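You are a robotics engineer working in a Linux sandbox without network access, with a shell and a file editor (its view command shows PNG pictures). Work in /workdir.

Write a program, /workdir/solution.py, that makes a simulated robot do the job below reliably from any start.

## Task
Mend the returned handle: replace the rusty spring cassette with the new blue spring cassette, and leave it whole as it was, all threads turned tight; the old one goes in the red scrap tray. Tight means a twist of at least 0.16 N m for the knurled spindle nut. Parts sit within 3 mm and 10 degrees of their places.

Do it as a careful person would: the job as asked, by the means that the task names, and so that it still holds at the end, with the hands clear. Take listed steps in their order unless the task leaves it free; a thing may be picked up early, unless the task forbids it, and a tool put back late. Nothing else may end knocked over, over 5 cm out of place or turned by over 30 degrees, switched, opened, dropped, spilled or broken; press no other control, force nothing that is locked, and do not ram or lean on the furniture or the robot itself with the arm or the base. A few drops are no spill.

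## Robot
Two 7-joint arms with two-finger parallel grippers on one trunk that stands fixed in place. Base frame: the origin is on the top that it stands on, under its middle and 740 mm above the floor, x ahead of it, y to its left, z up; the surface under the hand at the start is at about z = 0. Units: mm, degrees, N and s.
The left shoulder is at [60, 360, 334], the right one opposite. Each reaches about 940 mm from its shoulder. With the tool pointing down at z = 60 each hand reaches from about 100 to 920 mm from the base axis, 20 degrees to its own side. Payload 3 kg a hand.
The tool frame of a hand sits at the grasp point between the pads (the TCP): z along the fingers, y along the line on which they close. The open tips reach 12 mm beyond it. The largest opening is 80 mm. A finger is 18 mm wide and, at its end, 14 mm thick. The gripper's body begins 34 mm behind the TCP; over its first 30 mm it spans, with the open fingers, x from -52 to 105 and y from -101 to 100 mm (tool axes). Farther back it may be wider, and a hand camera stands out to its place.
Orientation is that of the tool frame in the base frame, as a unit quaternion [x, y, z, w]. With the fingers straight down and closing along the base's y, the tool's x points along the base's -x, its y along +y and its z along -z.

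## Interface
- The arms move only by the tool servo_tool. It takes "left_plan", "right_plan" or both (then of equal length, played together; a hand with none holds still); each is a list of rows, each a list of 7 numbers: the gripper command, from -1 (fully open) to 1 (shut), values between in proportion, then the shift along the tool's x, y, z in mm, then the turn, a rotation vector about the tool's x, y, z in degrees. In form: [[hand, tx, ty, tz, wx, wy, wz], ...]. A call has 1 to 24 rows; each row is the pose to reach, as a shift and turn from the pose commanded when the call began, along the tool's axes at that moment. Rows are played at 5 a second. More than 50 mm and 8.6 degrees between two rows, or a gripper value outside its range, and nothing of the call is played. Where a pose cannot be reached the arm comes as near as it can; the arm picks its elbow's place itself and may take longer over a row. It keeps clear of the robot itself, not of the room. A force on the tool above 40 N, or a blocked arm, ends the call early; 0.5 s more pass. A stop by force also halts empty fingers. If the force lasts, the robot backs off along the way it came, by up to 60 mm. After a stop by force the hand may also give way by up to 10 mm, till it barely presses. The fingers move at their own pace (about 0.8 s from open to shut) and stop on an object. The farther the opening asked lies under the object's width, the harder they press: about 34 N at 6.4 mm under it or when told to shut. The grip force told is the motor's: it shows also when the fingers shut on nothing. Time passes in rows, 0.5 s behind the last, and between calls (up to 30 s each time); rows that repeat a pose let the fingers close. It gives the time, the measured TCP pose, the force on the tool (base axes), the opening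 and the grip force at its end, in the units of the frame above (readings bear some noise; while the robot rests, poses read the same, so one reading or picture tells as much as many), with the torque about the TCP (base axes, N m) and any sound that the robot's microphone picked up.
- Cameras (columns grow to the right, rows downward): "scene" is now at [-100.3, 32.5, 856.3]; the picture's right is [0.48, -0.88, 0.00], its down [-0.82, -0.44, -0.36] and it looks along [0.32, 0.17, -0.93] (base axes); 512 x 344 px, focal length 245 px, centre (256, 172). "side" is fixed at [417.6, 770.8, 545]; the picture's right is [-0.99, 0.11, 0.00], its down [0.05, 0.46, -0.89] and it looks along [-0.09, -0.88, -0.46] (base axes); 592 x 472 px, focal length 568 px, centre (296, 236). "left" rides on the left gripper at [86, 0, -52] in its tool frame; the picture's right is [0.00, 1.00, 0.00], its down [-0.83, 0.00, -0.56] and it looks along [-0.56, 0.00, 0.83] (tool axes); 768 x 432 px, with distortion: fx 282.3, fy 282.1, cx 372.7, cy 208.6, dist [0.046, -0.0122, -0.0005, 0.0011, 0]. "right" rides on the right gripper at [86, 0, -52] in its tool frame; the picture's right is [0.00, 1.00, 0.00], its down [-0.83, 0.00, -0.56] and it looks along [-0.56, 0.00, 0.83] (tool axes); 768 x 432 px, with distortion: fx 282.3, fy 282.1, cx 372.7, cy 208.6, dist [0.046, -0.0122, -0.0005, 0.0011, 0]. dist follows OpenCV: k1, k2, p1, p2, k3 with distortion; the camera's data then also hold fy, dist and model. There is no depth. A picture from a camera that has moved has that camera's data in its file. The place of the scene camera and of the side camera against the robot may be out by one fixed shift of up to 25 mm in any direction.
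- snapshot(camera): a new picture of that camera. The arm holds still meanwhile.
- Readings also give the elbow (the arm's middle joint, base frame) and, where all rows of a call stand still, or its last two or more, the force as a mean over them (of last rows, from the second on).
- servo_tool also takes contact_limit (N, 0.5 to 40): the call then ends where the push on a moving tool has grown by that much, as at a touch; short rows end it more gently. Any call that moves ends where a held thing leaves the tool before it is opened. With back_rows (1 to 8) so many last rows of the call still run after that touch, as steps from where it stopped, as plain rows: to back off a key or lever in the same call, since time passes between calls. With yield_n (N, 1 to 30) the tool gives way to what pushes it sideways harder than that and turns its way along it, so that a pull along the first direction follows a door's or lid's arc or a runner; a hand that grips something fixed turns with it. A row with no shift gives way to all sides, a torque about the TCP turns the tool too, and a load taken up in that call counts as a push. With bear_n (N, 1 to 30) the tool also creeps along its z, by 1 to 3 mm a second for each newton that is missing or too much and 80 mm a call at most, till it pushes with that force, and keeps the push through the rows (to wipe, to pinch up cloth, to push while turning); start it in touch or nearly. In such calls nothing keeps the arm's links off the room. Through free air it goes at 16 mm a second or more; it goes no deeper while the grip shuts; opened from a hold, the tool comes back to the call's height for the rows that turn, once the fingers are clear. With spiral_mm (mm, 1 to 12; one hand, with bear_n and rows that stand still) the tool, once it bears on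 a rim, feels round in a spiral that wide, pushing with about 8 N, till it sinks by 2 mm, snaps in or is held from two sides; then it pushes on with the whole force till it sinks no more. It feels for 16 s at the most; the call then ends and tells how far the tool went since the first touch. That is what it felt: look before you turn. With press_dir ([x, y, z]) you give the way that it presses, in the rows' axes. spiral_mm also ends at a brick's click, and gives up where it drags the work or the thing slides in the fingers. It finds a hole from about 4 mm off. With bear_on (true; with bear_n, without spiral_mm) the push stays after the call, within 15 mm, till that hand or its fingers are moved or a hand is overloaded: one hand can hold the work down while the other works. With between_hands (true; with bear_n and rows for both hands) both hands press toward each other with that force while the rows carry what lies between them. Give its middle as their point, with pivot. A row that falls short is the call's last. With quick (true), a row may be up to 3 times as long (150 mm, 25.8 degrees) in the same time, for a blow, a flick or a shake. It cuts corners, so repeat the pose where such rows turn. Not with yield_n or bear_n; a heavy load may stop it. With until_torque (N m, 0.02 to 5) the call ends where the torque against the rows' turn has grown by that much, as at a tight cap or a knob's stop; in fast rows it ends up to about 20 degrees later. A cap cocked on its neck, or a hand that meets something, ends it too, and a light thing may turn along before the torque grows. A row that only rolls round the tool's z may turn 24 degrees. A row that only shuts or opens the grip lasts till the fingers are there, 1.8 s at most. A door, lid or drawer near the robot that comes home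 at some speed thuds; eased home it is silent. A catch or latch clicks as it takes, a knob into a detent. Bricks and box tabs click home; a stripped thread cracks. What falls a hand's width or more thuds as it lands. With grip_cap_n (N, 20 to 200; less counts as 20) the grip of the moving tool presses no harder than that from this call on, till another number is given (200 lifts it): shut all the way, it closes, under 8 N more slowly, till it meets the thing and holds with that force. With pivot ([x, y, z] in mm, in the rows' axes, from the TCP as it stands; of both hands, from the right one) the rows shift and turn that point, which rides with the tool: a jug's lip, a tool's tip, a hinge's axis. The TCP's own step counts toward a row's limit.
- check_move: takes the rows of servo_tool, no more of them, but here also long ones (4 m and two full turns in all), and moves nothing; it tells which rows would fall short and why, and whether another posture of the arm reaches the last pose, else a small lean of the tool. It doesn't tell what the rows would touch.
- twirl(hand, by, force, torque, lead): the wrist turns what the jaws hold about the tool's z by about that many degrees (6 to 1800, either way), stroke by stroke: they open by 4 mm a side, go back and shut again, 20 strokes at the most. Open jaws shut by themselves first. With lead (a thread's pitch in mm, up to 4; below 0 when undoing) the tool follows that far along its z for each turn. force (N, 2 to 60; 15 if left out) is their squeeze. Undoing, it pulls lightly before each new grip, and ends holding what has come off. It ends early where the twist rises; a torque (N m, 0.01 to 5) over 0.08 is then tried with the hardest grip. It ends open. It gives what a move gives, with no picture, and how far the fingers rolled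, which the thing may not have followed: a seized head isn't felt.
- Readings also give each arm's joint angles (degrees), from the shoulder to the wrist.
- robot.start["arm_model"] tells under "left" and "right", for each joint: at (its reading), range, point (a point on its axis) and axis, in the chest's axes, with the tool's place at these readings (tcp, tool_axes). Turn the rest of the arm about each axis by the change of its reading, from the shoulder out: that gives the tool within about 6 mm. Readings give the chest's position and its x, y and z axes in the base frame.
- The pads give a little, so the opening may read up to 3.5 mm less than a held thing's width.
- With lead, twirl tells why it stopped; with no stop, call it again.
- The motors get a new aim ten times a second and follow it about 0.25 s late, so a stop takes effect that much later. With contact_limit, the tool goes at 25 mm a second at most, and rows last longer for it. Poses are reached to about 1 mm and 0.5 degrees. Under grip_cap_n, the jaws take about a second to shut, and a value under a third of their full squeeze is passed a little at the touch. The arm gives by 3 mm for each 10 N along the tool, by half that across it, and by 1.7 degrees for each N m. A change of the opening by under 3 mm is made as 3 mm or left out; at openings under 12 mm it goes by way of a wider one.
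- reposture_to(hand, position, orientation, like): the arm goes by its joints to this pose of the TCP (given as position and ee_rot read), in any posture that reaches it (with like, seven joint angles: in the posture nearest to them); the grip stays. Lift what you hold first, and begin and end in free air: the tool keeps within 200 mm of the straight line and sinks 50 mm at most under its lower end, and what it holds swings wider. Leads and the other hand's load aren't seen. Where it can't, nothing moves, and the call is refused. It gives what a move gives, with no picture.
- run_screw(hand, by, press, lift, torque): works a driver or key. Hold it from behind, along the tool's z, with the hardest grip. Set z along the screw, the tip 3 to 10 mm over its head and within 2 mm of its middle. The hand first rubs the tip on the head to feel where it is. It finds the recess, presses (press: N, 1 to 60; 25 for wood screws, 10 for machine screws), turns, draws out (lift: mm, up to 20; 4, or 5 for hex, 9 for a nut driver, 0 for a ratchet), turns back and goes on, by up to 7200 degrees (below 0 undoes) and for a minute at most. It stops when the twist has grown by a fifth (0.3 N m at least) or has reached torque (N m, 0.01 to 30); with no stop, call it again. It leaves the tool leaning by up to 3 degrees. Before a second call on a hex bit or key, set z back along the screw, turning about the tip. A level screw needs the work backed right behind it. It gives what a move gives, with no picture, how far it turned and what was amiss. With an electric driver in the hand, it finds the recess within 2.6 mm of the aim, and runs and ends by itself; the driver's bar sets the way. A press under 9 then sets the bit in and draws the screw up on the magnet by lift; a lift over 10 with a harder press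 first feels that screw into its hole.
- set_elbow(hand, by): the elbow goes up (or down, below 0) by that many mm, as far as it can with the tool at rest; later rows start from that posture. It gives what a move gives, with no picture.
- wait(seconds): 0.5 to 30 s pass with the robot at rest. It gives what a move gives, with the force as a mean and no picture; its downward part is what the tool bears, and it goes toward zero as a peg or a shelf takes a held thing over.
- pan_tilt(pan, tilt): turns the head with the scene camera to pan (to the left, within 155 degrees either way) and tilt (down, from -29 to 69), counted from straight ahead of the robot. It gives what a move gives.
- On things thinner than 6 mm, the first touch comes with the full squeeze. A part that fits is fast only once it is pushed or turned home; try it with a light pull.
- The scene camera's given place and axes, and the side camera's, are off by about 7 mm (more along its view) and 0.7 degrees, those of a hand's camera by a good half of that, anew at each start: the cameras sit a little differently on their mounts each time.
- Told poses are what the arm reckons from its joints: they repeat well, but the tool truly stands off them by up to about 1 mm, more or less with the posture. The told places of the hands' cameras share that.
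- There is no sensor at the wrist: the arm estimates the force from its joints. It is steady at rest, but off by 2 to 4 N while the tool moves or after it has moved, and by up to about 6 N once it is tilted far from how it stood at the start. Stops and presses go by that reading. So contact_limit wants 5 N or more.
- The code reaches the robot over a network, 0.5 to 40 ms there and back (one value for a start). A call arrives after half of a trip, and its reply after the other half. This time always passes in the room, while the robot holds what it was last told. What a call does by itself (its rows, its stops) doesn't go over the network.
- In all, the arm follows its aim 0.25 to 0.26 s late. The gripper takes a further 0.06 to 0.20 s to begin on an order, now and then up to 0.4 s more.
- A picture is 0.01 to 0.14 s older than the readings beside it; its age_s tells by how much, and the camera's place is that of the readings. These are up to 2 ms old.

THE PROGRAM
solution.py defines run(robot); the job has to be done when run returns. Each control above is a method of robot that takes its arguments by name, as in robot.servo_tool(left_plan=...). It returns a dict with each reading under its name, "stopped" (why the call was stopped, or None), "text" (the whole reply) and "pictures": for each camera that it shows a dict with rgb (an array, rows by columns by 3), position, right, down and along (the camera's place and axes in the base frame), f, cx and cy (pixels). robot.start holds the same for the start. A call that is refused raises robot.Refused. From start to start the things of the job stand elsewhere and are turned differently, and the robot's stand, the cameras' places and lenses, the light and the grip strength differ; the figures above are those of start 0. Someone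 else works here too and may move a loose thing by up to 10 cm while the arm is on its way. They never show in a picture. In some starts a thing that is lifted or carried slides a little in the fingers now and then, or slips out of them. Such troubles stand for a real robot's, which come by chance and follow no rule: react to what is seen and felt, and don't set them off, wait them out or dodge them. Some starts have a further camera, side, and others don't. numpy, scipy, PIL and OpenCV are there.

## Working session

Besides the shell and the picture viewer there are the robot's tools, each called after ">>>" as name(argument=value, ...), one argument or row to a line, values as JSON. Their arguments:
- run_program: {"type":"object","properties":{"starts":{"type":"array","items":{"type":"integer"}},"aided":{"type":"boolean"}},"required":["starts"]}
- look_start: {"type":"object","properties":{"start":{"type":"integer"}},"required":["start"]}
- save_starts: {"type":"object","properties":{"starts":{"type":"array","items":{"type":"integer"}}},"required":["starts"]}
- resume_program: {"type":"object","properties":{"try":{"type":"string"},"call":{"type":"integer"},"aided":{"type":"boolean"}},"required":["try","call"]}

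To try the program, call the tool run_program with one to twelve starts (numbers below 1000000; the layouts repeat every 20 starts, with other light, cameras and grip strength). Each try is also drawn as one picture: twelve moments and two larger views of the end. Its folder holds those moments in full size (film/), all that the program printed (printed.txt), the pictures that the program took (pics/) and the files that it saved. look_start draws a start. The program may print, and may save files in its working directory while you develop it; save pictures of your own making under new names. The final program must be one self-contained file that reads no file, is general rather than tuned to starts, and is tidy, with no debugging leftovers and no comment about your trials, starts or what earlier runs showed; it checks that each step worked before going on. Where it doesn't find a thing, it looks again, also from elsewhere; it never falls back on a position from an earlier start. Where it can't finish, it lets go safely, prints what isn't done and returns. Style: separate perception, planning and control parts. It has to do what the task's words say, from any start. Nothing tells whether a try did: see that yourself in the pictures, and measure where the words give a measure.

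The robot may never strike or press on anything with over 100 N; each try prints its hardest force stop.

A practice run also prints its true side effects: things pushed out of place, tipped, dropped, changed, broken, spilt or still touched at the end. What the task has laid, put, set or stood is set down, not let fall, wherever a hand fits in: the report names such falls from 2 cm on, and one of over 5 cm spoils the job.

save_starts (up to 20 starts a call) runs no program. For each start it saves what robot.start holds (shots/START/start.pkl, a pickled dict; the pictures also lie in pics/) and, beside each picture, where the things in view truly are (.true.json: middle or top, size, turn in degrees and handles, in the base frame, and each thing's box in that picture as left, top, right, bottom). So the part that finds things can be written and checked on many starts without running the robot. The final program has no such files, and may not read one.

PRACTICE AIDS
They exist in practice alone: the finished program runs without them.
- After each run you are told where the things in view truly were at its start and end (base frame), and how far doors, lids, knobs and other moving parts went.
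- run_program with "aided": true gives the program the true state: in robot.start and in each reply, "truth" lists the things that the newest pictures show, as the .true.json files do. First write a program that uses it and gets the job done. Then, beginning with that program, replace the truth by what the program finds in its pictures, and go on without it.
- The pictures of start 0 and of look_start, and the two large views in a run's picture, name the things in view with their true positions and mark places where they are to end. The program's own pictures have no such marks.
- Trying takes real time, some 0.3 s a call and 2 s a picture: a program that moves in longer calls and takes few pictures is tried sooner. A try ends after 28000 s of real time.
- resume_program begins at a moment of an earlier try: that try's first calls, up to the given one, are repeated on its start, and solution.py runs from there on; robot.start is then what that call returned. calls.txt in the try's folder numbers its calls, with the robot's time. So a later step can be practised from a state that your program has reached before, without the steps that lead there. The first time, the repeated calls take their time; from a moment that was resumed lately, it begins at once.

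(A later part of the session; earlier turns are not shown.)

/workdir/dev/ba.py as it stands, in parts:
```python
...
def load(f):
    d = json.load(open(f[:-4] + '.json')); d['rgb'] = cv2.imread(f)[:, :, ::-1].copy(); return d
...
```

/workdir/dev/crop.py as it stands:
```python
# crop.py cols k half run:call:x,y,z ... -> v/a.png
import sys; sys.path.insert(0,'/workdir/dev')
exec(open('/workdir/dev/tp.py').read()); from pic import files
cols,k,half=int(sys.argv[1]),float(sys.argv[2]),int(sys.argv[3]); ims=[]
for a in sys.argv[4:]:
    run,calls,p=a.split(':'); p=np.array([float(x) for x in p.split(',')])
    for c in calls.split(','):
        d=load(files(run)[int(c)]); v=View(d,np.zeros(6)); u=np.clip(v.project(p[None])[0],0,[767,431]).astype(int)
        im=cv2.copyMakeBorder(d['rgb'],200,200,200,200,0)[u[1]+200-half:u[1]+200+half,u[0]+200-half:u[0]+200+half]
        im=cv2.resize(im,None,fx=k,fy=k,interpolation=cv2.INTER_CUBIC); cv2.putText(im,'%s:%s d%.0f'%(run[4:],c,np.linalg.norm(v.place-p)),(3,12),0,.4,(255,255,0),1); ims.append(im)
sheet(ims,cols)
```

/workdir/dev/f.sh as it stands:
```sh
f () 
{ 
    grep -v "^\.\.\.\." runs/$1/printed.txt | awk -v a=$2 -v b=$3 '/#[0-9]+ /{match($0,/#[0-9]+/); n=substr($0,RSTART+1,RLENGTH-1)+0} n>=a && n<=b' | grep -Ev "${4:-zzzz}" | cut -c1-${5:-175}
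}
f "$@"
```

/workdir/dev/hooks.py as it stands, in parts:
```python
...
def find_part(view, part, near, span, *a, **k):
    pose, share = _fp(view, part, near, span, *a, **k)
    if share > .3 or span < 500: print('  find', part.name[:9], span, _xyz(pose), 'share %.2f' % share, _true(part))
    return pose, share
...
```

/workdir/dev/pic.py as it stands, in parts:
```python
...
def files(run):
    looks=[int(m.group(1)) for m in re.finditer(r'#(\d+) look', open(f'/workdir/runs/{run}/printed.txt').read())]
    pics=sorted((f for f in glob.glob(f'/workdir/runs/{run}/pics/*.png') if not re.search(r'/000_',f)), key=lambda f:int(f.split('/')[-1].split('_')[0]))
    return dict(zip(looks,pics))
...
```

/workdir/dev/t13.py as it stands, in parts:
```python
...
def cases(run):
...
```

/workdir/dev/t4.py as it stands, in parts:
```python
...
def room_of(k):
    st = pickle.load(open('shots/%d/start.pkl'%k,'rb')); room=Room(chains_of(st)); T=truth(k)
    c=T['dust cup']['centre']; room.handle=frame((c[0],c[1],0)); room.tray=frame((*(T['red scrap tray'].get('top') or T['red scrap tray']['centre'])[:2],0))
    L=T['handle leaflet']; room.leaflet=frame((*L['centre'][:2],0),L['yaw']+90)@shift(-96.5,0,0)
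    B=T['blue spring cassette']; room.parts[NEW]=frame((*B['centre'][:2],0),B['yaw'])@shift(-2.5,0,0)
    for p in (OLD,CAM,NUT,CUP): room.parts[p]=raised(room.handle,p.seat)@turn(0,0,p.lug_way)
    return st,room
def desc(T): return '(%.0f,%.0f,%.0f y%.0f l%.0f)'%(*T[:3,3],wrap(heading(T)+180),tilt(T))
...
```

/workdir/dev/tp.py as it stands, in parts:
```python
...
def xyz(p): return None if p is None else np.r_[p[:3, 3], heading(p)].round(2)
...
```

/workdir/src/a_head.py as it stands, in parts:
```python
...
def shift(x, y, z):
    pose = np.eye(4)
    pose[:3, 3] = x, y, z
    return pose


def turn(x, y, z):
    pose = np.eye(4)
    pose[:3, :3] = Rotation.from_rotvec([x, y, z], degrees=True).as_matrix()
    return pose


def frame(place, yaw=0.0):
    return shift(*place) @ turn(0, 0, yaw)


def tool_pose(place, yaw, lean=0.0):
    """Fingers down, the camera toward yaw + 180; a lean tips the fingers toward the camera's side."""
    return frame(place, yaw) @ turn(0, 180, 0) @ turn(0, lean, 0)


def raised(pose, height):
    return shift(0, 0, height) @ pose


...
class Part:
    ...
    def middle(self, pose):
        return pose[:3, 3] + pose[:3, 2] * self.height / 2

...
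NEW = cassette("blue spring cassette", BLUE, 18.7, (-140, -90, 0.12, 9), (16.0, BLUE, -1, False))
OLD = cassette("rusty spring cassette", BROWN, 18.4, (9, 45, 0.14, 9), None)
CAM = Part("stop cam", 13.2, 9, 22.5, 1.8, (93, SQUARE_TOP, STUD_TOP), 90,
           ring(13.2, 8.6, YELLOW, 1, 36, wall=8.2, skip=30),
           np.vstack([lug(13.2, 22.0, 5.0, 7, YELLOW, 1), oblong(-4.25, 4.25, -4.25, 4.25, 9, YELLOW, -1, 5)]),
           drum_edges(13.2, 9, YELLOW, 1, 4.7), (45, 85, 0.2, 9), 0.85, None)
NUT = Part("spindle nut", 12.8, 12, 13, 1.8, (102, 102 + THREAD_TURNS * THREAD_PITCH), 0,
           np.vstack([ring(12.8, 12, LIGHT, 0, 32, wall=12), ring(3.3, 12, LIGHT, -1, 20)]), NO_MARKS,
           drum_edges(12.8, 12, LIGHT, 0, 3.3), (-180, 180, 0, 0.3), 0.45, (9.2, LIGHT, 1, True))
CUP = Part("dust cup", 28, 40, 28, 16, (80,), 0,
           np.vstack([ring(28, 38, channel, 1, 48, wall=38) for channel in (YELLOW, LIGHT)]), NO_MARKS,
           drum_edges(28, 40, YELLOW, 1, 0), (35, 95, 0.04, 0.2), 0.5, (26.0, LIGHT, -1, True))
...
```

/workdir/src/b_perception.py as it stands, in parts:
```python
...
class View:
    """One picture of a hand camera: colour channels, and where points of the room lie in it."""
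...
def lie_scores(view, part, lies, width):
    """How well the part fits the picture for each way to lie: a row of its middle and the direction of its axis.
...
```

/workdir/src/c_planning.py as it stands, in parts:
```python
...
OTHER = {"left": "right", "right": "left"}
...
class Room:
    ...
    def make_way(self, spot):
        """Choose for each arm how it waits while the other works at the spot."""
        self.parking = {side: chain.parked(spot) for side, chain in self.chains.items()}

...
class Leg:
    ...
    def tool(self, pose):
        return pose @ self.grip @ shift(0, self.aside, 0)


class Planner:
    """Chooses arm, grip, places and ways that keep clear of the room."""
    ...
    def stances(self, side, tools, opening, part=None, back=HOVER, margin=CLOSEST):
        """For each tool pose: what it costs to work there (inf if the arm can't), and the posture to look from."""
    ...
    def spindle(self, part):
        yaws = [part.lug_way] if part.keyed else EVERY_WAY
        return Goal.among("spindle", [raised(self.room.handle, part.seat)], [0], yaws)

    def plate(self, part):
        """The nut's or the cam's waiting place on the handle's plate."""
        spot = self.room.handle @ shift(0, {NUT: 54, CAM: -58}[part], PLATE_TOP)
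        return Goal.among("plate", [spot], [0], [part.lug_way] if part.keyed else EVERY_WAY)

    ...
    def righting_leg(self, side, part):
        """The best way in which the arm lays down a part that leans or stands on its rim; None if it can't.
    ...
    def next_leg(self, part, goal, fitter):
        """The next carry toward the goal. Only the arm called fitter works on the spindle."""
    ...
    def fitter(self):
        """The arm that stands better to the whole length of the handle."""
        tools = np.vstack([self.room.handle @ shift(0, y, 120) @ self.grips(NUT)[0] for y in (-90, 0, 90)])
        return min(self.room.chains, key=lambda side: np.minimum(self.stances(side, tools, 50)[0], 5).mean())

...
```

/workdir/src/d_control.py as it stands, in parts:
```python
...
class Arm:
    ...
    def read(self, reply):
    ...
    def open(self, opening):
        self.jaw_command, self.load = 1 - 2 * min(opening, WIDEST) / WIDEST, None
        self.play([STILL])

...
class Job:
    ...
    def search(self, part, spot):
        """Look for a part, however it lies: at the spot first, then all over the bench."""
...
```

```bash
cd /workdir && echo == 100; sed -n '/Done: put the rusty/,$p' runs/039_start100/printed.txt | grep -Ev "servo|repos|look|^\.\.\." | cut -c1-190 | head -40; echo == 93; sed -n '/Done: fit the stop/,$p' runs/039_start93/printed.txt | grep -Ev "^\.\.\." | cut -c1-200 | grep -Ev " look |repos" | head -50
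```

```text
== 100
Done: put the rusty cassette in the scrap tray
  leg blue spri ('left', '(32.6 -161.0 16.9 y-89.8 t10.0)', 'aside 18', 'relay', 'cost 21.6') 5.7s
  find blue spri 12 (20.4 -157.9 0.0 y39.5 t0.0) share 0.90 TRUE [23.0, -157.0, 7.0] y40.0 t0
  find blue spri 12 (20.7 -158.1 0.0 y39.7 t0.0) share 0.94 TRUE [23.0, -157.0, 7.0] y40.0 t0
The blue spring cassette: the jaws did not close on it. Trying again.
  spindle blue spri (199.9 -70.0 80.0 y0.1 t0.0) dz 0.0 share 0.00 TRUE [-54.0, -110.0, 7.0] y37.0 t0
  spindle blue spri (199.9 -70.0 80.0 y-99.9 t0.0) dz 0.0 share 0.00 TRUE [-54.0, -110.0, 7.0] y37.0 t0
  fallen blue spri 2 0.87 (-55 -111 7) t0 b0 | 0.87 (-55 -111 7) t0 b0 | 0.27 (-55 -123 19) t90 b89 TRUE [-54.0, -110.0, 7.0] y37.0 t0
  INSPECT blue spri 3 0.63 (-49 -119 19) t90 b125 | 0.62 (-47 -117 19) t90 b140 TRUE [-54.0, -110.0, 7.0] y37.0 t0
  fallen blue spri 1 0.93 (-54 -110 11) t13 b-75 | 0.91 (-49 -113 19) t90 b165 | 0.25 (-65 -118 7) t0 b0 TRUE [-54.0, -110.0, 7.0] y37.0 t0
  INSPECT blue spri 3 0.68 (-48 -115 19) t90 b151 | 0.68 (-48 -115 19) t90 b151 TRUE [-54.0, -110.0, 7.0] y37.0 t0
  fallen blue spri 1 0.19 (-82 -32 19) t90 b95 | 0.19 (-85 -31 19) t90 b92 | 0.18 (-55 -30 19) t90 b86 TRUE [-54.0, -110.0, 7.0] y37.0 t0
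  fallen blue spri 1  TRUE [-54.0, -110.0, 7.0] y37.0 t0
  fallen blue spri 1  TRUE [-54.0, -110.0, 7.0] y37.0 t0
  fallen blue spri 1  TRUE [-54.0, -110.0, 7.0] y37.0 t0
  fallen blue spri 1  TRUE [-54.0, -110.0, 7.0] y37.0 t0
  fallen blue spri 1  TRUE [-54.0, -110.0, 7.0] y37.0 t0
  fallen blue spri 1  TRUE [-54.0, -110.0, 7.0] y37.0 t0
  fallen blue spri 1  TRUE [-54.0, -110.0, 7.0] y37.0 t0
  leg blue spri None 3.3s
Stopped: no arm can carry the blue spring cassette to its place. Not done: fit the blue cassette; fit the stop cam; fit the nut and turn it tight; press on the dust cup.
== 93
Done: fit the stop cam
  leg spindle n ('left', '(300.3 -67.8 93.8 y-89.8 t0.0)', 'aside 0', 'direct', 'cost 0.0') 0.1s
   #147 402s l servo3  (300.9 -67.9 168.6 y-89.8 t0.3) f[0,-1,3] op46.6/0 T0.20  
  find spindle n 12 (300.8 -68.2 80.0 y-164.8 t0.0) share 0.62 TRUE [301.0, -66.0, 86.0] y160.0 t0
   #149 402s l servo1  (300.8 -68.3 168.6 y-89.8 t0.2) f[0,-1,3] op46.6/0 T0.21  
   #150 403s l servo2  (301.3 -68.6 133.8 y-89.8 t0.3) f[0,-2,1] op46.6/0 T0.26  
   #151 406s l servo9 contac=10 (301.6 -68.6 93.5 y-89.8 t0.3) f[0,-2,2] op46.6/0  
   #152 407s l servo3 grip_c=40 (301.7 -68.4 94.1 y-89.8 t0.2) f[0,-2,2] op24.4/35  
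   #153 409s l servo8  (300.6 -68.3 140.9 y-89.8 t0.3) f[1,1,0] op24.4/35  
   #155 414s l servo14 contac=6 (300.0 -120.0 123.2 y-89.8 t0.2) f[1,-2,2] op24.4/35 T0.15 row14 TOUCH 
   #156 448s l twirl by=720 force=15 lead=1 (299.6 -119.2 119.8 y-109.8 t0.1) q[46,19,17,130,-10,32,-39] f[1,-2,2] op5.5/20 fingers rolled: 380.0 | strokes: 3 | stopped: the grip shut on nothing 
   #157 449s l servo1  (299.6 -119.2 119.8 y-109.8 t0.1) f[1,-2,2] op5.2/35  
   #158 481s l twirl by=720 force=15 lead=1 (299.4 -120.0 120.0 y-177.0 t0.5) q[28,22,34,129,-22,35,-98] f[0,-1,1] op12.2/0 fingers rolled: 220.0 | strokes: 5 | stopped: it turns too hard, or the stro
   #159 482s l servo1  (299.4 -120.0 120.0 y-177.0 t0.0) f[0,-2,1] op5.2/35  
   #160 560s l twirl by=720 force=15 lead=1 (299.7 -119.8 120.1 y-105.7 t0.1) q[33,21,30,130,-18,33,-30] f[2,-2,2] op12.2/0 fingers rolled: 605.0 | strokes: 10 | stopped: it turns too hard, or the str
   #161 561s l servo1  (299.7 -119.8 120.1 y-105.7 t0.1) f[2,-2,2] op5.2/35  
   #162 620s l twirl by=720 force=15 lead=1 (298.4 -120.2 120.1 y-132.0 t0.4) q[26,22,36,129,-23,35,-52] f[1,-3,1] op12.2/0 fingers rolled: 560.0 | strokes: 8 
   #163 621s l servo1  (299.0 -120.6 120.2 y-132.1 t0.1) f[-2,-5,1] op5.2/35 T0.14  
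   #164 658s l twirl by=720 force=15 lead=1 (299.8 -119.8 120.2 y-149.6 t0.6) q[22,24,40,129,-26,36,-68] f[0,-4,2] op12.2/0 T0.19 fingers rolled: 214.0 | strokes: 5 | stopped: it turns too hard, or th
   #165 660s l servo1  (299.7 -119.7 120.2 y-149.6 t0.4) f[1,-3,2] op5.2/35 T0.17  
   #166 694s l twirl by=720 force=15 lead=1 (300.6 -119.9 119.1 y-178.3 t0.0) q[17,26,45,129,-31,37,-93] f[1,-1,2] op12.2/0 fingers rolled: 187.0 | strokes: 5 | stopped: it turns too hard, or the stro
   #167 695s l servo1  (300.6 -119.9 119.1 y-178.3 t0.0) f[1,-1,2] op35.1/0  
   #168 698s l servo10  (299.7 -119.7 116.2 y-99.8 t0.2) f[1,-2,2] op35.1/0 T0.15  
   #169 699s l servo3 grip_c=40 (299.8 -119.7 116.1 y-99.8 t0.2) f[2,-3,2] op5.2/35 T0.16  
The spindle nut: it does not turn tight. Trying again.
   #170 700s l servo1  (299.8 -119.7 116.0 y-99.8 t0.2) f[1,-3,2] op45.1/0 T0.13  
   #171 701s l servo3  (299.2 -119.5 191.7 y-99.8 t0.2) f[0,-2,0] op45.1/0 T0.13  
  spindle spindle n (299.8 -119.5 102.0 y0.2 t0.0) dz 0.0 share 0.35 TRUE [461.0, -268.0, 13.0] y167.0 t90
  spindle spindle n (299.8 -119.5 102.0 y0.2 t0.0) dz 0.0 share 0.26 TRUE [461.0, -268.0, 13.0] y167.0 t90
  UNCHANGED 0.81 foot 0.75 plate 0.66 [([300.0, -115.0, 98.0], '22/1,18/1,12/13,24/5,13/1', False)]
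  fallen spindle n 5 0.24 (458 -261 14) t65 b106 | 0.23 (246 -121 21) t90 b-3 | 0.21 (285 -115 99) t0 b0 
  UNCHANGED 0.83 foot 0.74 plate 0.66 [([300.0, -115.0, 98.0], '22/1,18/1,12/13,24/5,13/1', False)]
  fallen spindle n 2 0.53 (248 -107 17) t17 b41 | 0.50 (462 -256 13) t45 b140 | 0.48 (283 -120 103) t14 b66 
  INSPECT spindle n 3 0.34 (262 -86 21) t90 b89 | 0.33 (243 -86 13) t90 b90 TRUE [461.0, -268.0, 13.0] y167.0 t90
  INSPECT spindle n 3 0.55 (462 -269 13) t90 b78 | 0.38 (466 -264 14) t46 b85 TRUE [461.0, -268.0, 13.0] y167.0 t90
  leg spindle n None 3.6s
Stopped: no arm can carry the spindle nut to its place. Not done: fit the nut and turn it tight; press on the dust cup.
   #209 789s l servo1  (451.1 -266.4 129.4 y45.0 t4.9) f[1,-2,1] op45.1/0  
```

```bash
cd /workdir && cat > dev/t37.py <<'E'
# nut: where it was put, where it was seen, where it truly was, and how the touch on the stud went
import re,glob,sys,numpy as np
for d in sorted(r for a in sys.argv[1:] for r in glob.glob('runs/'+a+'*')):
    L=open(d+'/printed.txt').read().split('\n'); out=[]
    f=[i for i,l in enumerate(L) if l.startswith('  find spindle n 12 ') and ' 80.0 y' in l and 'TRUE' in l]
    if not f: continue
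    def P(l): return np.array(re.search(r'\((\S+) (\S+) (\S+) y',l).groups(),float)
    def T(l): return np.array(re.search(r'TRUE \[(\S+), (\S+), (\S+)\]',l).groups(),float)
    put=next(L[j] for j in range(f[0],0,-1) if 'contac=6' in L[j])
    tw=next((i for i,l in enumerate(L) if 'by=720' in l),None)
    if tw is None: continue
    last=max(i for i in f if i<tw)
    touch=next(j for j in range(tw,0,-1) if 'contac=6' in L[j])
    print(d[5:].replace('start',''),'put',(P(put)-T(L[f[0]]))[:2].round(1),'seen',(P(L[f[0]])-T(L[f[0]]))[:2].round(1),(P(L[last])-T(L[last]))[:2].round(1),re.search(r'share (\S+)',L[last])[1],
          'touch z%.1f'%P(L[touch])[2],'T' if 'TOUCH' in L[touch] else 'F' if 'limit' in L[touch] else '-', ('spiral z%.1f '%P(L[touch+1])[2]+L[touch+1].split('/')[-1][3:70]) if 'spiral' in L[touch+1] else '', 'tw z%.1f'%P(L[tw])[2], L[tw].split('rolled:')[1][:6])
E
python3 dev/t37.py 035 036 038 039
```

```text
035_40 put [-0.6  0.1] seen [-0.3  0.9] [-0.4  1. ] 0.73 touch z123.4 T spiral z122.3 the left: [0.0, 0.1, 0.0] | row2 SANK  tw z121.4  720.0
035_45 put [-0.5 -0.7] seen [-0.2 -0.8] [-0.3 -0.5] 0.87 touch z122.2 T  tw z119.3  720.0
035_49 put [-0.2  0.2] seen [0.6 0. ] [0.6 0. ] 0.79 touch z122.1 T  tw z119.4  720.0
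035_50 put [0.  0.3] seen [-0.9  0.5] [-1.   0.6] 0.73 touch z122.0 T  tw z119.7  720.0
035_52 put [-0.6  0.4] seen [-0.8 -0.5] [-1.  -0.9] 0.81 touch z121.9 T  tw z118.8  720.0
035_55 put [ 0.1 -0.1] seen [ 0.1 -0.2] [0.2 0.1] 0.75 touch z122.0 T  tw z118.8  720.0
035_56 put [ 0.9 -1.1] seen [ 0.8 -0.8] [ 1.  -0.8] 0.81 touch z122.0 T  tw z119.1  720.0
035_57 put [0.2 0.6] seen [-0.3 -0.6] [-0.5 -0.8] 0.71 touch z122.0 T  tw z119.5  720.0
035_58 put [ 0.  -0.2] seen [0.5 0.8] [0.9 0.4] 0.62 touch z121.2 T  tw z119.9  720.0
035_76 put [0.4 0.2] seen [0.5 0.2] [ 0.6 -0.5] 0.71 touch z121.7 T  tw z119.1  720.0
036_46 put [ 0.  -0.1] seen [ 0.7 -0.4] [0.9 0.9] 0.60 touch z121.7 T  tw z118.3  720.0
036_54 put [-0.2 -0.9] seen [-0.4 -1.2] [-0.4 -1.9] 0.54 touch z122.2 T  tw z119.9  720.0
036_60 put [0.7 1.1] seen [-0.4  0.1] [-0.2 -0.1] 0.67 touch z123.0 T spiral z121.4 the left: [0.0, 0.1, 0.0] | row2 SANK  tw z118.8  720.0
036_62 put [ 0.4 -0.5] seen [-0.4 -1.2] [-0.4 -0.9] 0.63 touch z121.8 T  tw z119.3  720.0
036_65 put [ 0.5 -0.5] seen [ 0.4 -0.6] [ 0.9 -0.7] 0.73 touch z123.8 T spiral z123.8 the right: [0.0, -0.1, 0.0] | row2 SANK  tw z120.8  720.0
036_66 put [0.  0.2] seen [-0.2 -0.8] [ 0.  -1.3] 0.79 touch z121.7 T  tw z119.2  720.0
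036_72 put [ 0.7 -0.2] seen [ 0.9 -1. ] [ 0.9 -1.4] 0.65 touch z123.1 T  tw z119.1  720.0
036_74 put [-0.8 -0.6] seen [-1.2 -0.8] [-1.3 -1.2] 0.73 touch z122.5 T  tw z119.4  720.0
036_75 put [0.3 0.2] seen [-0.1  0.1] [-0.4  0.3] 0.71 touch z122.3 T  tw z119.0  720.0
036_77 put [-0.7  0.1] seen [-1.1  1.9] [-0.8  0.1] 0.56 touch z122.1 T  tw z119.3  720.0
036_78 put [0.7 0.8] seen [ 0.1 -0.2] [0.2 0. ] 0.77 touch z122.1 T  tw z120.1  720.0
036_79 put [-0.3  0.4] seen [ 0.  -0.5] [-0.1  0.3] 0.73 touch z121.9 T  tw z118.4  720.0
038_80 put [-0.6 -0.3] seen [0.3 0.2] [ 0.3 -0.3] 0.85 touch z123.1 T  tw z121.7  720.0
038_83 put [ 0.2 -1. ] seen [1. 0.] [ 1.1 -0.3] 0.48 touch z122.0 T  tw z120.4  720.0
038_90 put [0.  0.2] seen [0.4 0. ] [0.4 0.1] 0.69 touch z121.8 T  tw z120.0  720.0
039_102 put [0.3 0.3] seen [0.7 1.7] [0.9 1.5] 0.79 touch z122.5 T  tw z120.5  720.0
039_105 put [-0.9  0.2] seen [-0.5  0.1] [-0.4  0.6] 0.69 touch z121.3 T  tw z118.7  720.0
039_106 put [-0.2  0.3] seen [-1.4  0. ] [-0.7 -0.8] 0.60 touch z121.5 T  tw z118.2  720.0
039_110 put [0.  0.7] seen [ 0.6 -0.5] [ 1.2 -0.9] 0.60 touch z122.8 T  tw z122.1  720.0
039_112 put [-0.3 -0.2] seen [ 1.1 -0.8] [ 1.1 -0.8] 0.83 touch z122.0 T  tw z118.7  720.0
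039_115 put [0.4 0.4] seen [0.1 0.2] [0.4 0.1] 0.79 touch z122.1 T  tw z120.5  720.0
039_117 put [-0.2 -0.4] seen [ 0.2 -0.3] [-0.2 -0.3] 0.65 touch z124.1 F spiral z122.3 the left: [0.0, 0.0, 0.0] | stops so far: 1, the hardest at 40 N |  tw z119.8  720.0
039_118 put [ 0.1 -0.5] seen [0.5 0.1] [ 0.5 -0.3] 0.67 touch z121.9 T  tw z119.3  720.0
039_93 put [-0.8 -0.7] seen [-0.7 -1.8] [-0.2 -2.2] 0.62 touch z123.2 T  tw z119.8  380.0
039_94 put [-0.9  0.2] seen [-0.6 -0.4] [-0.4 -0.6] 0.42 touch z122.0 T  tw z119.3  720.0
039_96 put [-0.1 -0.3] seen [-0.7  0.2] [-0.3  0.1] 0.69 touch z121.8 T  tw z119.1  720.0
```

```bash
cd /workdir && dev/f.sh 039_start100 217 262 "servo" 170 | cut -c1-150; grep -E "calibrate|find_leaflet" runs/039_start93/printed.txt; dev/f.sh 039_start102 166 174 zzz 200
```

```text
The blue spring cassette: the jaws did not close on it. Trying again.
   #220 547s l repos  (51.5 -146.1 131.7 y-38.3 t18.6) q[64,18,23,129,12,46,39] f[0,0,-1] op57.9/0  dq 1
   #221 548s l repos  (61.7 -147.1 198.8 y15.2 t34.1) q[70,5,13,136,48,46,60] f[1,1,0] op57.9/0 T-0.21  dq 3
   #222 look left 
   #223 550s l repos  (22.9 -157.6 204.1 y15.1 t22.3) q[75,5,15,135,33,39,79] f[2,1,0] op57.9/0 T-0.13  dq 8
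   #224 look left 
  spindle blue spri (199.9 -70.0 80.0 y0.1 t0.0) dz 0.0 share 0.00 TRUE [-54.0, -110.0, 7.0] y37.0 t0
  spindle blue spri (199.9 -70.0 80.0 y-99.9 t0.0) dz 0.0 share 0.00 TRUE [-54.0, -110.0, 7.0] y37.0 t0
  fallen blue spri 2 0.87 (-55 -111 7) t0 b0 | 0.87 (-55 -111 7) t0 b0 | 0.27 (-55 -123 19) t90 b89 TRUE [-54.0, -110.0, 7.0] y37.0 t0
   #225 554s l repos  (-13.8 -122.1 115.5 y-15.4 t33.8) q[79,18,12,132,41,48,42] f[2,0,1] op57.9/0  dq 1
   #226 look left 
   #227 558s l repos  (-3.9 -143.2 141.3 y-121.3 t22.2) q[64,18,28,128,15,48,-41] f[1,1,-2] op57.9/0  dq 1
   #228 561s l repos  (14.7 -181.2 184.3 y135.1 t7.0) q[52,18,43,124,-9,48,-125] f[0,1,-1] op57.9/0  dq 0
   #229 look left 
   #230 562s l repos  (14.8 -181.2 184.3 y135.0 t7.0) q[52,18,43,124,-9,48,-125] f[0,1,0] op57.9/0  dq 0
   #231 look left 
  INSPECT blue spri 3 0.63 (-49 -119 19) t90 b125 | 0.62 (-47 -117 19) t90 b140 TRUE [-54.0, -110.0, 7.0] y37.0 t0
   REFUSED reposture_to left [  88. -170.  174.] [ 74.  10.  15. 134. -41.  35. -99.] it found no way there; nothing moved
   #236 572s l repos  (99.9 -140.4 189.4 y135.0 t34.1) q[89,2,-4,144,-73,22,-73] f[0,1,0] op57.9/0  dq 8
   #237 look left 
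  fallen blue spri 1 0.93 (-54 -110 11) t13 b-75 | 0.91 (-49 -113 19) t90 b165 | 0.25 (-65 -118 7) t0 b0 TRUE [-54.0, -110.0, 7.0] y37.0 t0
   #238 575s l repos  (152.9 -109.9 306.4 y179.4 t27.5) q[89,-14,-4,142,-37,46,-73] f[1,0,-1] op57.9/0  dq 2
   #239 576s l repos  (93.9 -29.2 388.3 y-158.0 t0.2) q[84,-30,1,140,0,70,-74] f[2,0,0] op57.9/0 T0.18  dq 1
   #240 578s l repos  (40.6 -101.0 273.1 y-97.8 t17.2) q[84,-5,4,132,16,64,-17] f[1,0,0] op57.9/0  dq 0
   #241 580s l repos  (-12.9 -134.1 127.0 y-29.7 t34.0) q[84,20,6,124,32,58,38] f[1,1,0] op57.9/0  dq 2
   #242 look left 
   #243 582s l repos  (-13.8 -134.1 329.5 y-29.5 t34.1) q[81,2,7,117,28,82,49] f[0,0,0] op57.9/0 T-0.24  dq 3
   #244 585s l repos  (13.1 -147.3 329.7 y-119.5 t20.7) q[79,0,10,119,19,73,-38] f[1,1,0] op57.9/0  dq 18
   #245 588s l repos  (36.2 -162.7 330.2 y149.7 t6.8) q[40,-3,50,121,9,65,-125] f[1,0,0] op57.9/0  dq 1
   #246 589s l repos  (36.0 -162.6 197.1 y150.0 t6.9) q[46,12,46,129,-3,46,-116] f[0,1,1] op57.9/0 T0.13  dq 1
   #247 look left 
   #248 590s l repos  (20.7 -183.1 196.7 y134.9 t7.0) q[50,16,44,124,-8,50,-126] f[0,0,2] op57.9/0  dq 1
   #249 look left 
  INSPECT blue spri 3 0.68 (-48 -115 19) t90 b151 | 0.68 (-48 -115 19) t90 b151 TRUE [-54.0, -110.0, 7.0] y37.0 t0
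   #250 596s l repos  (72.9 -110.5 172.7 y-167.4 t20.4) q[68,12,23,127,-10,62,-69] f[1,1,-1] op57.9/0  dq 1
   #251 598s l repos  (119.2 -40.6 189.3 y-104.9 t34.1) q[83,7,3,131,-11,75,-12] f[0,1,0] op57.9/0  dq 5
   #252 look left 
  fallen blue spri 1 0.19 (-82 -32 19) t90 b95 | 0.19 (-85 -31 19) t90 b92 | 0.18 (-55 -30 19) t90 b86 TRUE [-54.0, -110.0, 7.0] y37.0 t0
   #253 599s l repos  (208.7 -40.2 189.4 y-104.9 t34.1) q[77,9,0,128,-16,74,-20] f[0,1,0] op57.9/0 T-0.18  dq 1
   #254 601s l repos  (318.5 -136.4 189.2 y-120.1 t33.9) q[75,25,-6,106,-24,74,-38] f[0,0,-1] op57.9/0 T-0.16  dq 0
   #255 look left 
  fallen blue spri 1  TRUE [-54.0, -110.0, 7.0] y37.0 t0
   #256 603s l repos  (258.8 -82.4 313.5 y-113.0 t16.1) q[73,-3,-3,123,-12,72,-38] f[1,0,0] op57.9/0  dq 0
   #257 605s l repos  (193.4 -6.7 388.0 y-108.4 t0.1) q[71,-30,-1,140,0,70,-38] f[2,0,1] op57.9/0  dq 1
   #258 607s l repos  (398.4 165.7 388.2 y-55.4 t0.3) q[30,-30,0,140,0,70,-26] f[0,0,0] op57.9/0  dq 0
   #259 609s l repos  (444.2 428.1 388.3 y-2.7 t0.3) q[-10,-30,0,140,0,70,-13] f[1,0,2] op57.9/0  dq 0
   #260 610s l repos  (309.9 659.9 388.4 y49.9 t0.1) q[-50,-30,0,140,0,70,0] f[2,1,0] op57.9/0  dq 0
   #261 612s l repos  (348.6 697.8 390.1 y48.2 t11.3) q[-20,-23,-30,132,0,68,0] f[1,1,1] op57.9/0 T0.15  dq 0
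   #262 614s l repos  (383.2 741.7 362.0 y48.5 t14.5) q[8,-16,-58,124,1,66,-1] f[0,1,1] op57.9/0  dq 2
  find_leaflet (480.2 -148.5 0.0 y-4.9 t0.0)
  calibrate 5 [ 3.55 -4.6   5.46  0.12 -0.1  -0.47] (295.2 -124.8 0.0 y0.1 t0.0) -> (300.2 -120.9 0.0 y0.2 t0.0) share 0.80
   #166 466s l servo2  (215.1 -277.6 60.2 y-133.1 t0.1) f[-2,1,0] op36.7/37  
   #167 467s l repos  (214.2 -278.0 150.4 y-133.1 t0.1) q[47,36,33,102,-25,50,-42] f[0,1,0] op36.7/37  dq 0
   #168 469s l repos  (232.3 -154.1 135.9 y-115.0 t3.7) q[56,18,16,127,-12,39,-34] f[-3,2,3] op36.7/37  dq 0
   #169 470s l repos  (250.1 -19.4 141.7 y-89.8 t0.2) q[58,0,6,152,0,28,-27] f[-3,0,0] op36.7/37  dq 6
   #170 476s l servo24 contac=7 (250.2 -19.4 96.7 y-89.9 t0.2) f[-2,2,2] op36.7/37 row24 TOUCH 
   #171 477s l servo3 bear_n=8 (250.2 -19.4 96.5 y-89.8 t0.2) f[-4,4,8] op36.7/37  
   #172 478s l servo1  (249.3 -19.8 95.5 y-89.8 t0.2) f[-3,-1,4] op57.6/0 stops so far: 1, the hardest at 40 N | row1 the force on the tool passed its limit at 40 N (the readings are from after the st
   #173 479s l servo3  (249.2 -19.3 170.8 y-89.8 t0.1) f[-2,0,1] op57.6/0 stops so far: 1, the hardest at 40 N 
   #174 look left 
  spindle blue spri (249.7 -19.6 80.0 y-91.3 t0.0) dz 0.0 share 0.85 TRUE [250.0, -23.0, 87.0] y-90.0 t0
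Done: fit the blue cassette
  leg stop cam ('left', '(249.9 -77.4 93.8 y-89.5 t0.0)', 'aside 0', 'direct', 'cost 0.0') 0.1s
```

```bash
cd /workdir && python3 dev/crop.py 4 2.4 65 039_start100:222,224,226,229,237,242,247,249:-54,-110,7
```

```text
(no output)
```

View /workdir/v/a.png

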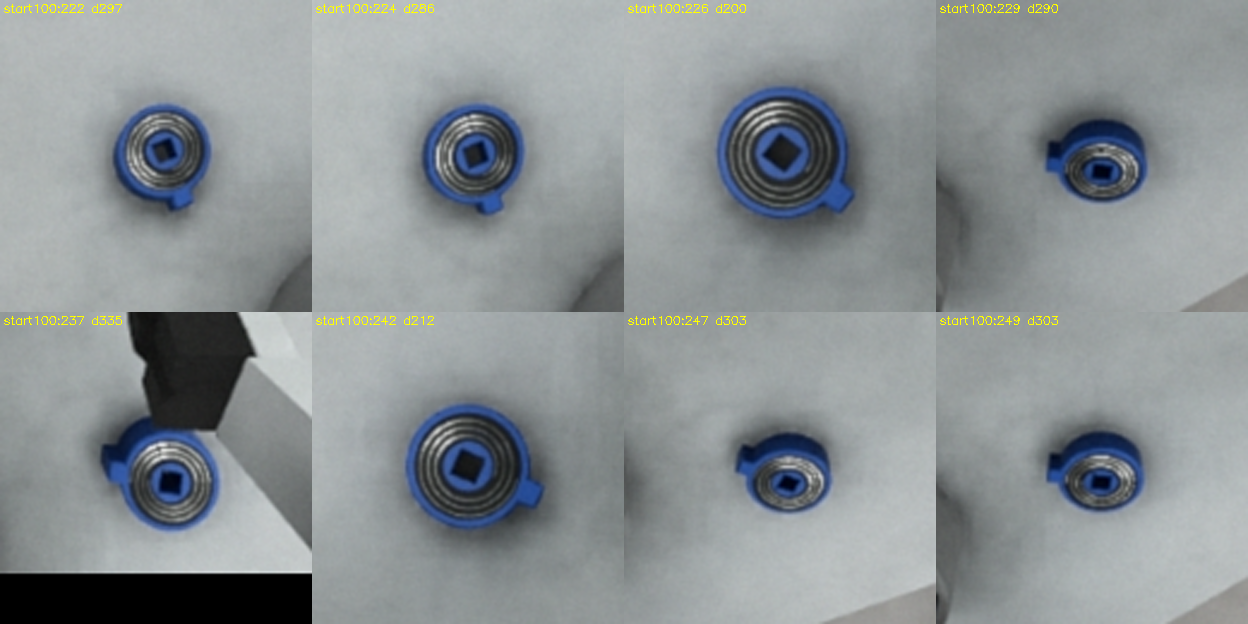

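```bash
cd /workdir && grep calibrate runs/039_start100/printed.txt; cat dev/t29.py | head -20; cat > dev/t38.py <<'E'
import sys; sys.path.insert(0,'/workdir/dev')
exec(open('/workdir/dev/t4.py').read().split("if __name__")[0]); from pic import files
run='039_start100'; F=files(run)
for c in pickle.load(open(f'runs/{run}/cases.pkl','rb')):
    if c['close'] and 'blue' in c['part']:
        for n,me in c['views']:
            v=View(load(F[n]),me); p,s=find_part(v,NEW,frame((-56,-111.5,0)),15)
            print(n,xyz(p),round(s,2),'lie at true %.2f at found %.2f'%tuple(lie_scores(v,NEW,np.array([[-56,-111.5,6.5,0,0,1],[*p[:2,3],6.5,0,0,1]]),0.8)))
st,room=room_of(0); P=Planner(room); fit=P.fitter(); print(fit)
room.parts={CUP:frame((300,-320,0)),OLD:frame((183,212,4)),NUT:P.plate(NUT).places[0],CAM:P.plate(CAM).places[0],NEW:frame((-56,-111.5,0),37)}
room.make_way(room.parts[NEW][:3,3]); leg=P.next_leg(NEW,P.spindle(NEW),fit); print(leg and (leg.side,desc(leg.tool(room.parts[NEW])),leg.aside,leg.cost))
st,room=room_of(13); P=Planner(room); fit=P.fitter(); print(fit,xyz(room.leaflet))
room.parts.pop(CUP); room.parts[CUP]=frame((420,120,0)); room.parts[OLD]=frame((305,160,4)); room.parts[NEW]=raised(room.handle,80)
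room.parts[NUT]=frame((462,-269,12.8),78)@turn(0,90,0)@shift(0,0,-6); room.fallen.add(NUT); room.make_way(room.parts[NUT][:3,3])
for side in OTHER:
    pose=room.parts[NUT]
    for yaw in range(0,360,90):
        tools=np.array([tool_pose(NUT.middle(pose)+[0,0,6.4*(yaw%180==90)],78+yaw,lean)@shift(0,0,-6) for lean in range(-30,61,10)])
        print(side,yaw,P.stances(side,tools,20 if yaw%180==90 else 34,NUT)[0].round(1))
    print(P.righting_leg(side,NUT) is not None)
E
python3 dev/t38.py
```

```text
  calibrate 5 [ 0.65 -0.64 -1.15 -0.01 -0.41  0.01] (196.0 -68.3 0.0 y0.6 t0.0) -> (199.9 -69.2 0.0 y0.1 t0.0) share 0.86
  calibrate 5 [-2.79  3.37  2.08  0.08  0.22 -0.15] (199.9 -70.0 0.0 y0.1 t0.0) -> (199.8 -70.1 0.0 y0.4 t0.0) share 0.78
import sys,re; sys.path.insert(0,'/workdir/dev')
exec(open('/workdir/dev/tp.py').read()); from pic import files
JIG=[(200,-70),(300,-20),(250,-20),(300,-70),(300,-20),(250,80),(300,-20),(300,-20),(250,-70),(300,-20),(200,-20),(300,-20),(300,-20),(300,-120),(250,30),(250,30),(300,80),(250,-20),(250,-170),(300,30)]
LEVER=np.vstack([side((-58,12),(-76,12),30,LIGHT,-1,4,0),side((-78,10),(-78,-10),30,LIGHT,-1,4,0),side((-76,-12),(-58,-12),30,LIGHT,-1,4,0)])
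groups=[LABEL,HOLDER[40:56],HOLDER[56:62],HOLDER[62:78],HOLDER[78:],ring(28,120,YELLOW,1,24),ring(28,120,LIGHT,1,24)]
for run in sorted(r.split('/')[-1] for a in sys.argv[1:] for r in glob.glob('/workdir/runs/'+a+'*')):
    if len(glob.glob(f'runs/{run}/pics/*.png'))<6: continue
    f=sorted(f for f in glob.glob(f'runs/{run}/pics/0*.png') if '/000_' not in f)[0]; v=View(load(f),np.zeros(6)); j=np.array(JIG[int(run.split('start')[1])%20])
    out=[]
    for label in colour_blobs(v,YELLOW,0.45,PLATE_TOP,(550,1400)):
        for way in (0,180):
            p,s=max([best_turn(v,HOLDER,label@turn(0,0,way+yaw)@shift(0,-60,0),[0.0],grid(4,4,2),3.0) for yaw in np.arange(-8,9,2.0)],key=lambda f:f[1])
            g=[best_turn(v,CUP.rings,raised(p,80),[0.],grid(8,8,2),w)[1] for w in (2,3)]+[best_turn(v,np.vstack(groups[-2:]),p,[0.],grid(8,8,2),3)[1]]
            if s>0.35: out.append((np.linalg.norm(p[:2,3]-j)>20,'%s %.2f %s'%('T' if np.linalg.norm(p[:2,3]-j)<20 else 'F',s,str((np.array(g)*100).astype(int).tolist()).replace(' ',''))))
    print(run[:3],run[9:],' | '.join(o for _,o in sorted(out)))
226 [ -56.31 -110.25    0.     35.83] 0.93 lie at true 0.29 at found 0.83
229 [ -56.69 -109.5     0.     35.76] 0.91 lie at true 0.34 at found 0.46
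231 [ -56.58 -109.43    0.     35.76] 0.94 lie at true 0.32 at found 0.46
242 [ -56.28 -110.66    0.     37.28] 0.98 lie at true 0.38 at found 0.88
247 [ -57.08 -109.73    0.     35.88] 0.87 lie at true 0.39 at found 0.75
249 [ -56.64 -109.48    0.     35.73] 0.9 lie at true 0.30 at found 0.39
left
None
left [ 486.03 -141.91    0.     -6.  ]
left 0 [inf inf inf inf inf inf inf inf inf inf]
left 90 [inf inf inf inf inf inf inf inf inf inf]
left 180 [inf inf inf inf inf inf inf inf inf inf]
left 270 [inf inf inf inf inf inf inf inf inf inf]
False
right 0 [inf inf inf inf inf inf inf inf inf inf]
right 90 [inf inf inf inf inf inf inf inf inf inf]
right 180 [inf inf inf inf inf inf inf inf inf inf]
right 270 [inf inf inf inf inf inf inf inf inf inf]
False
```

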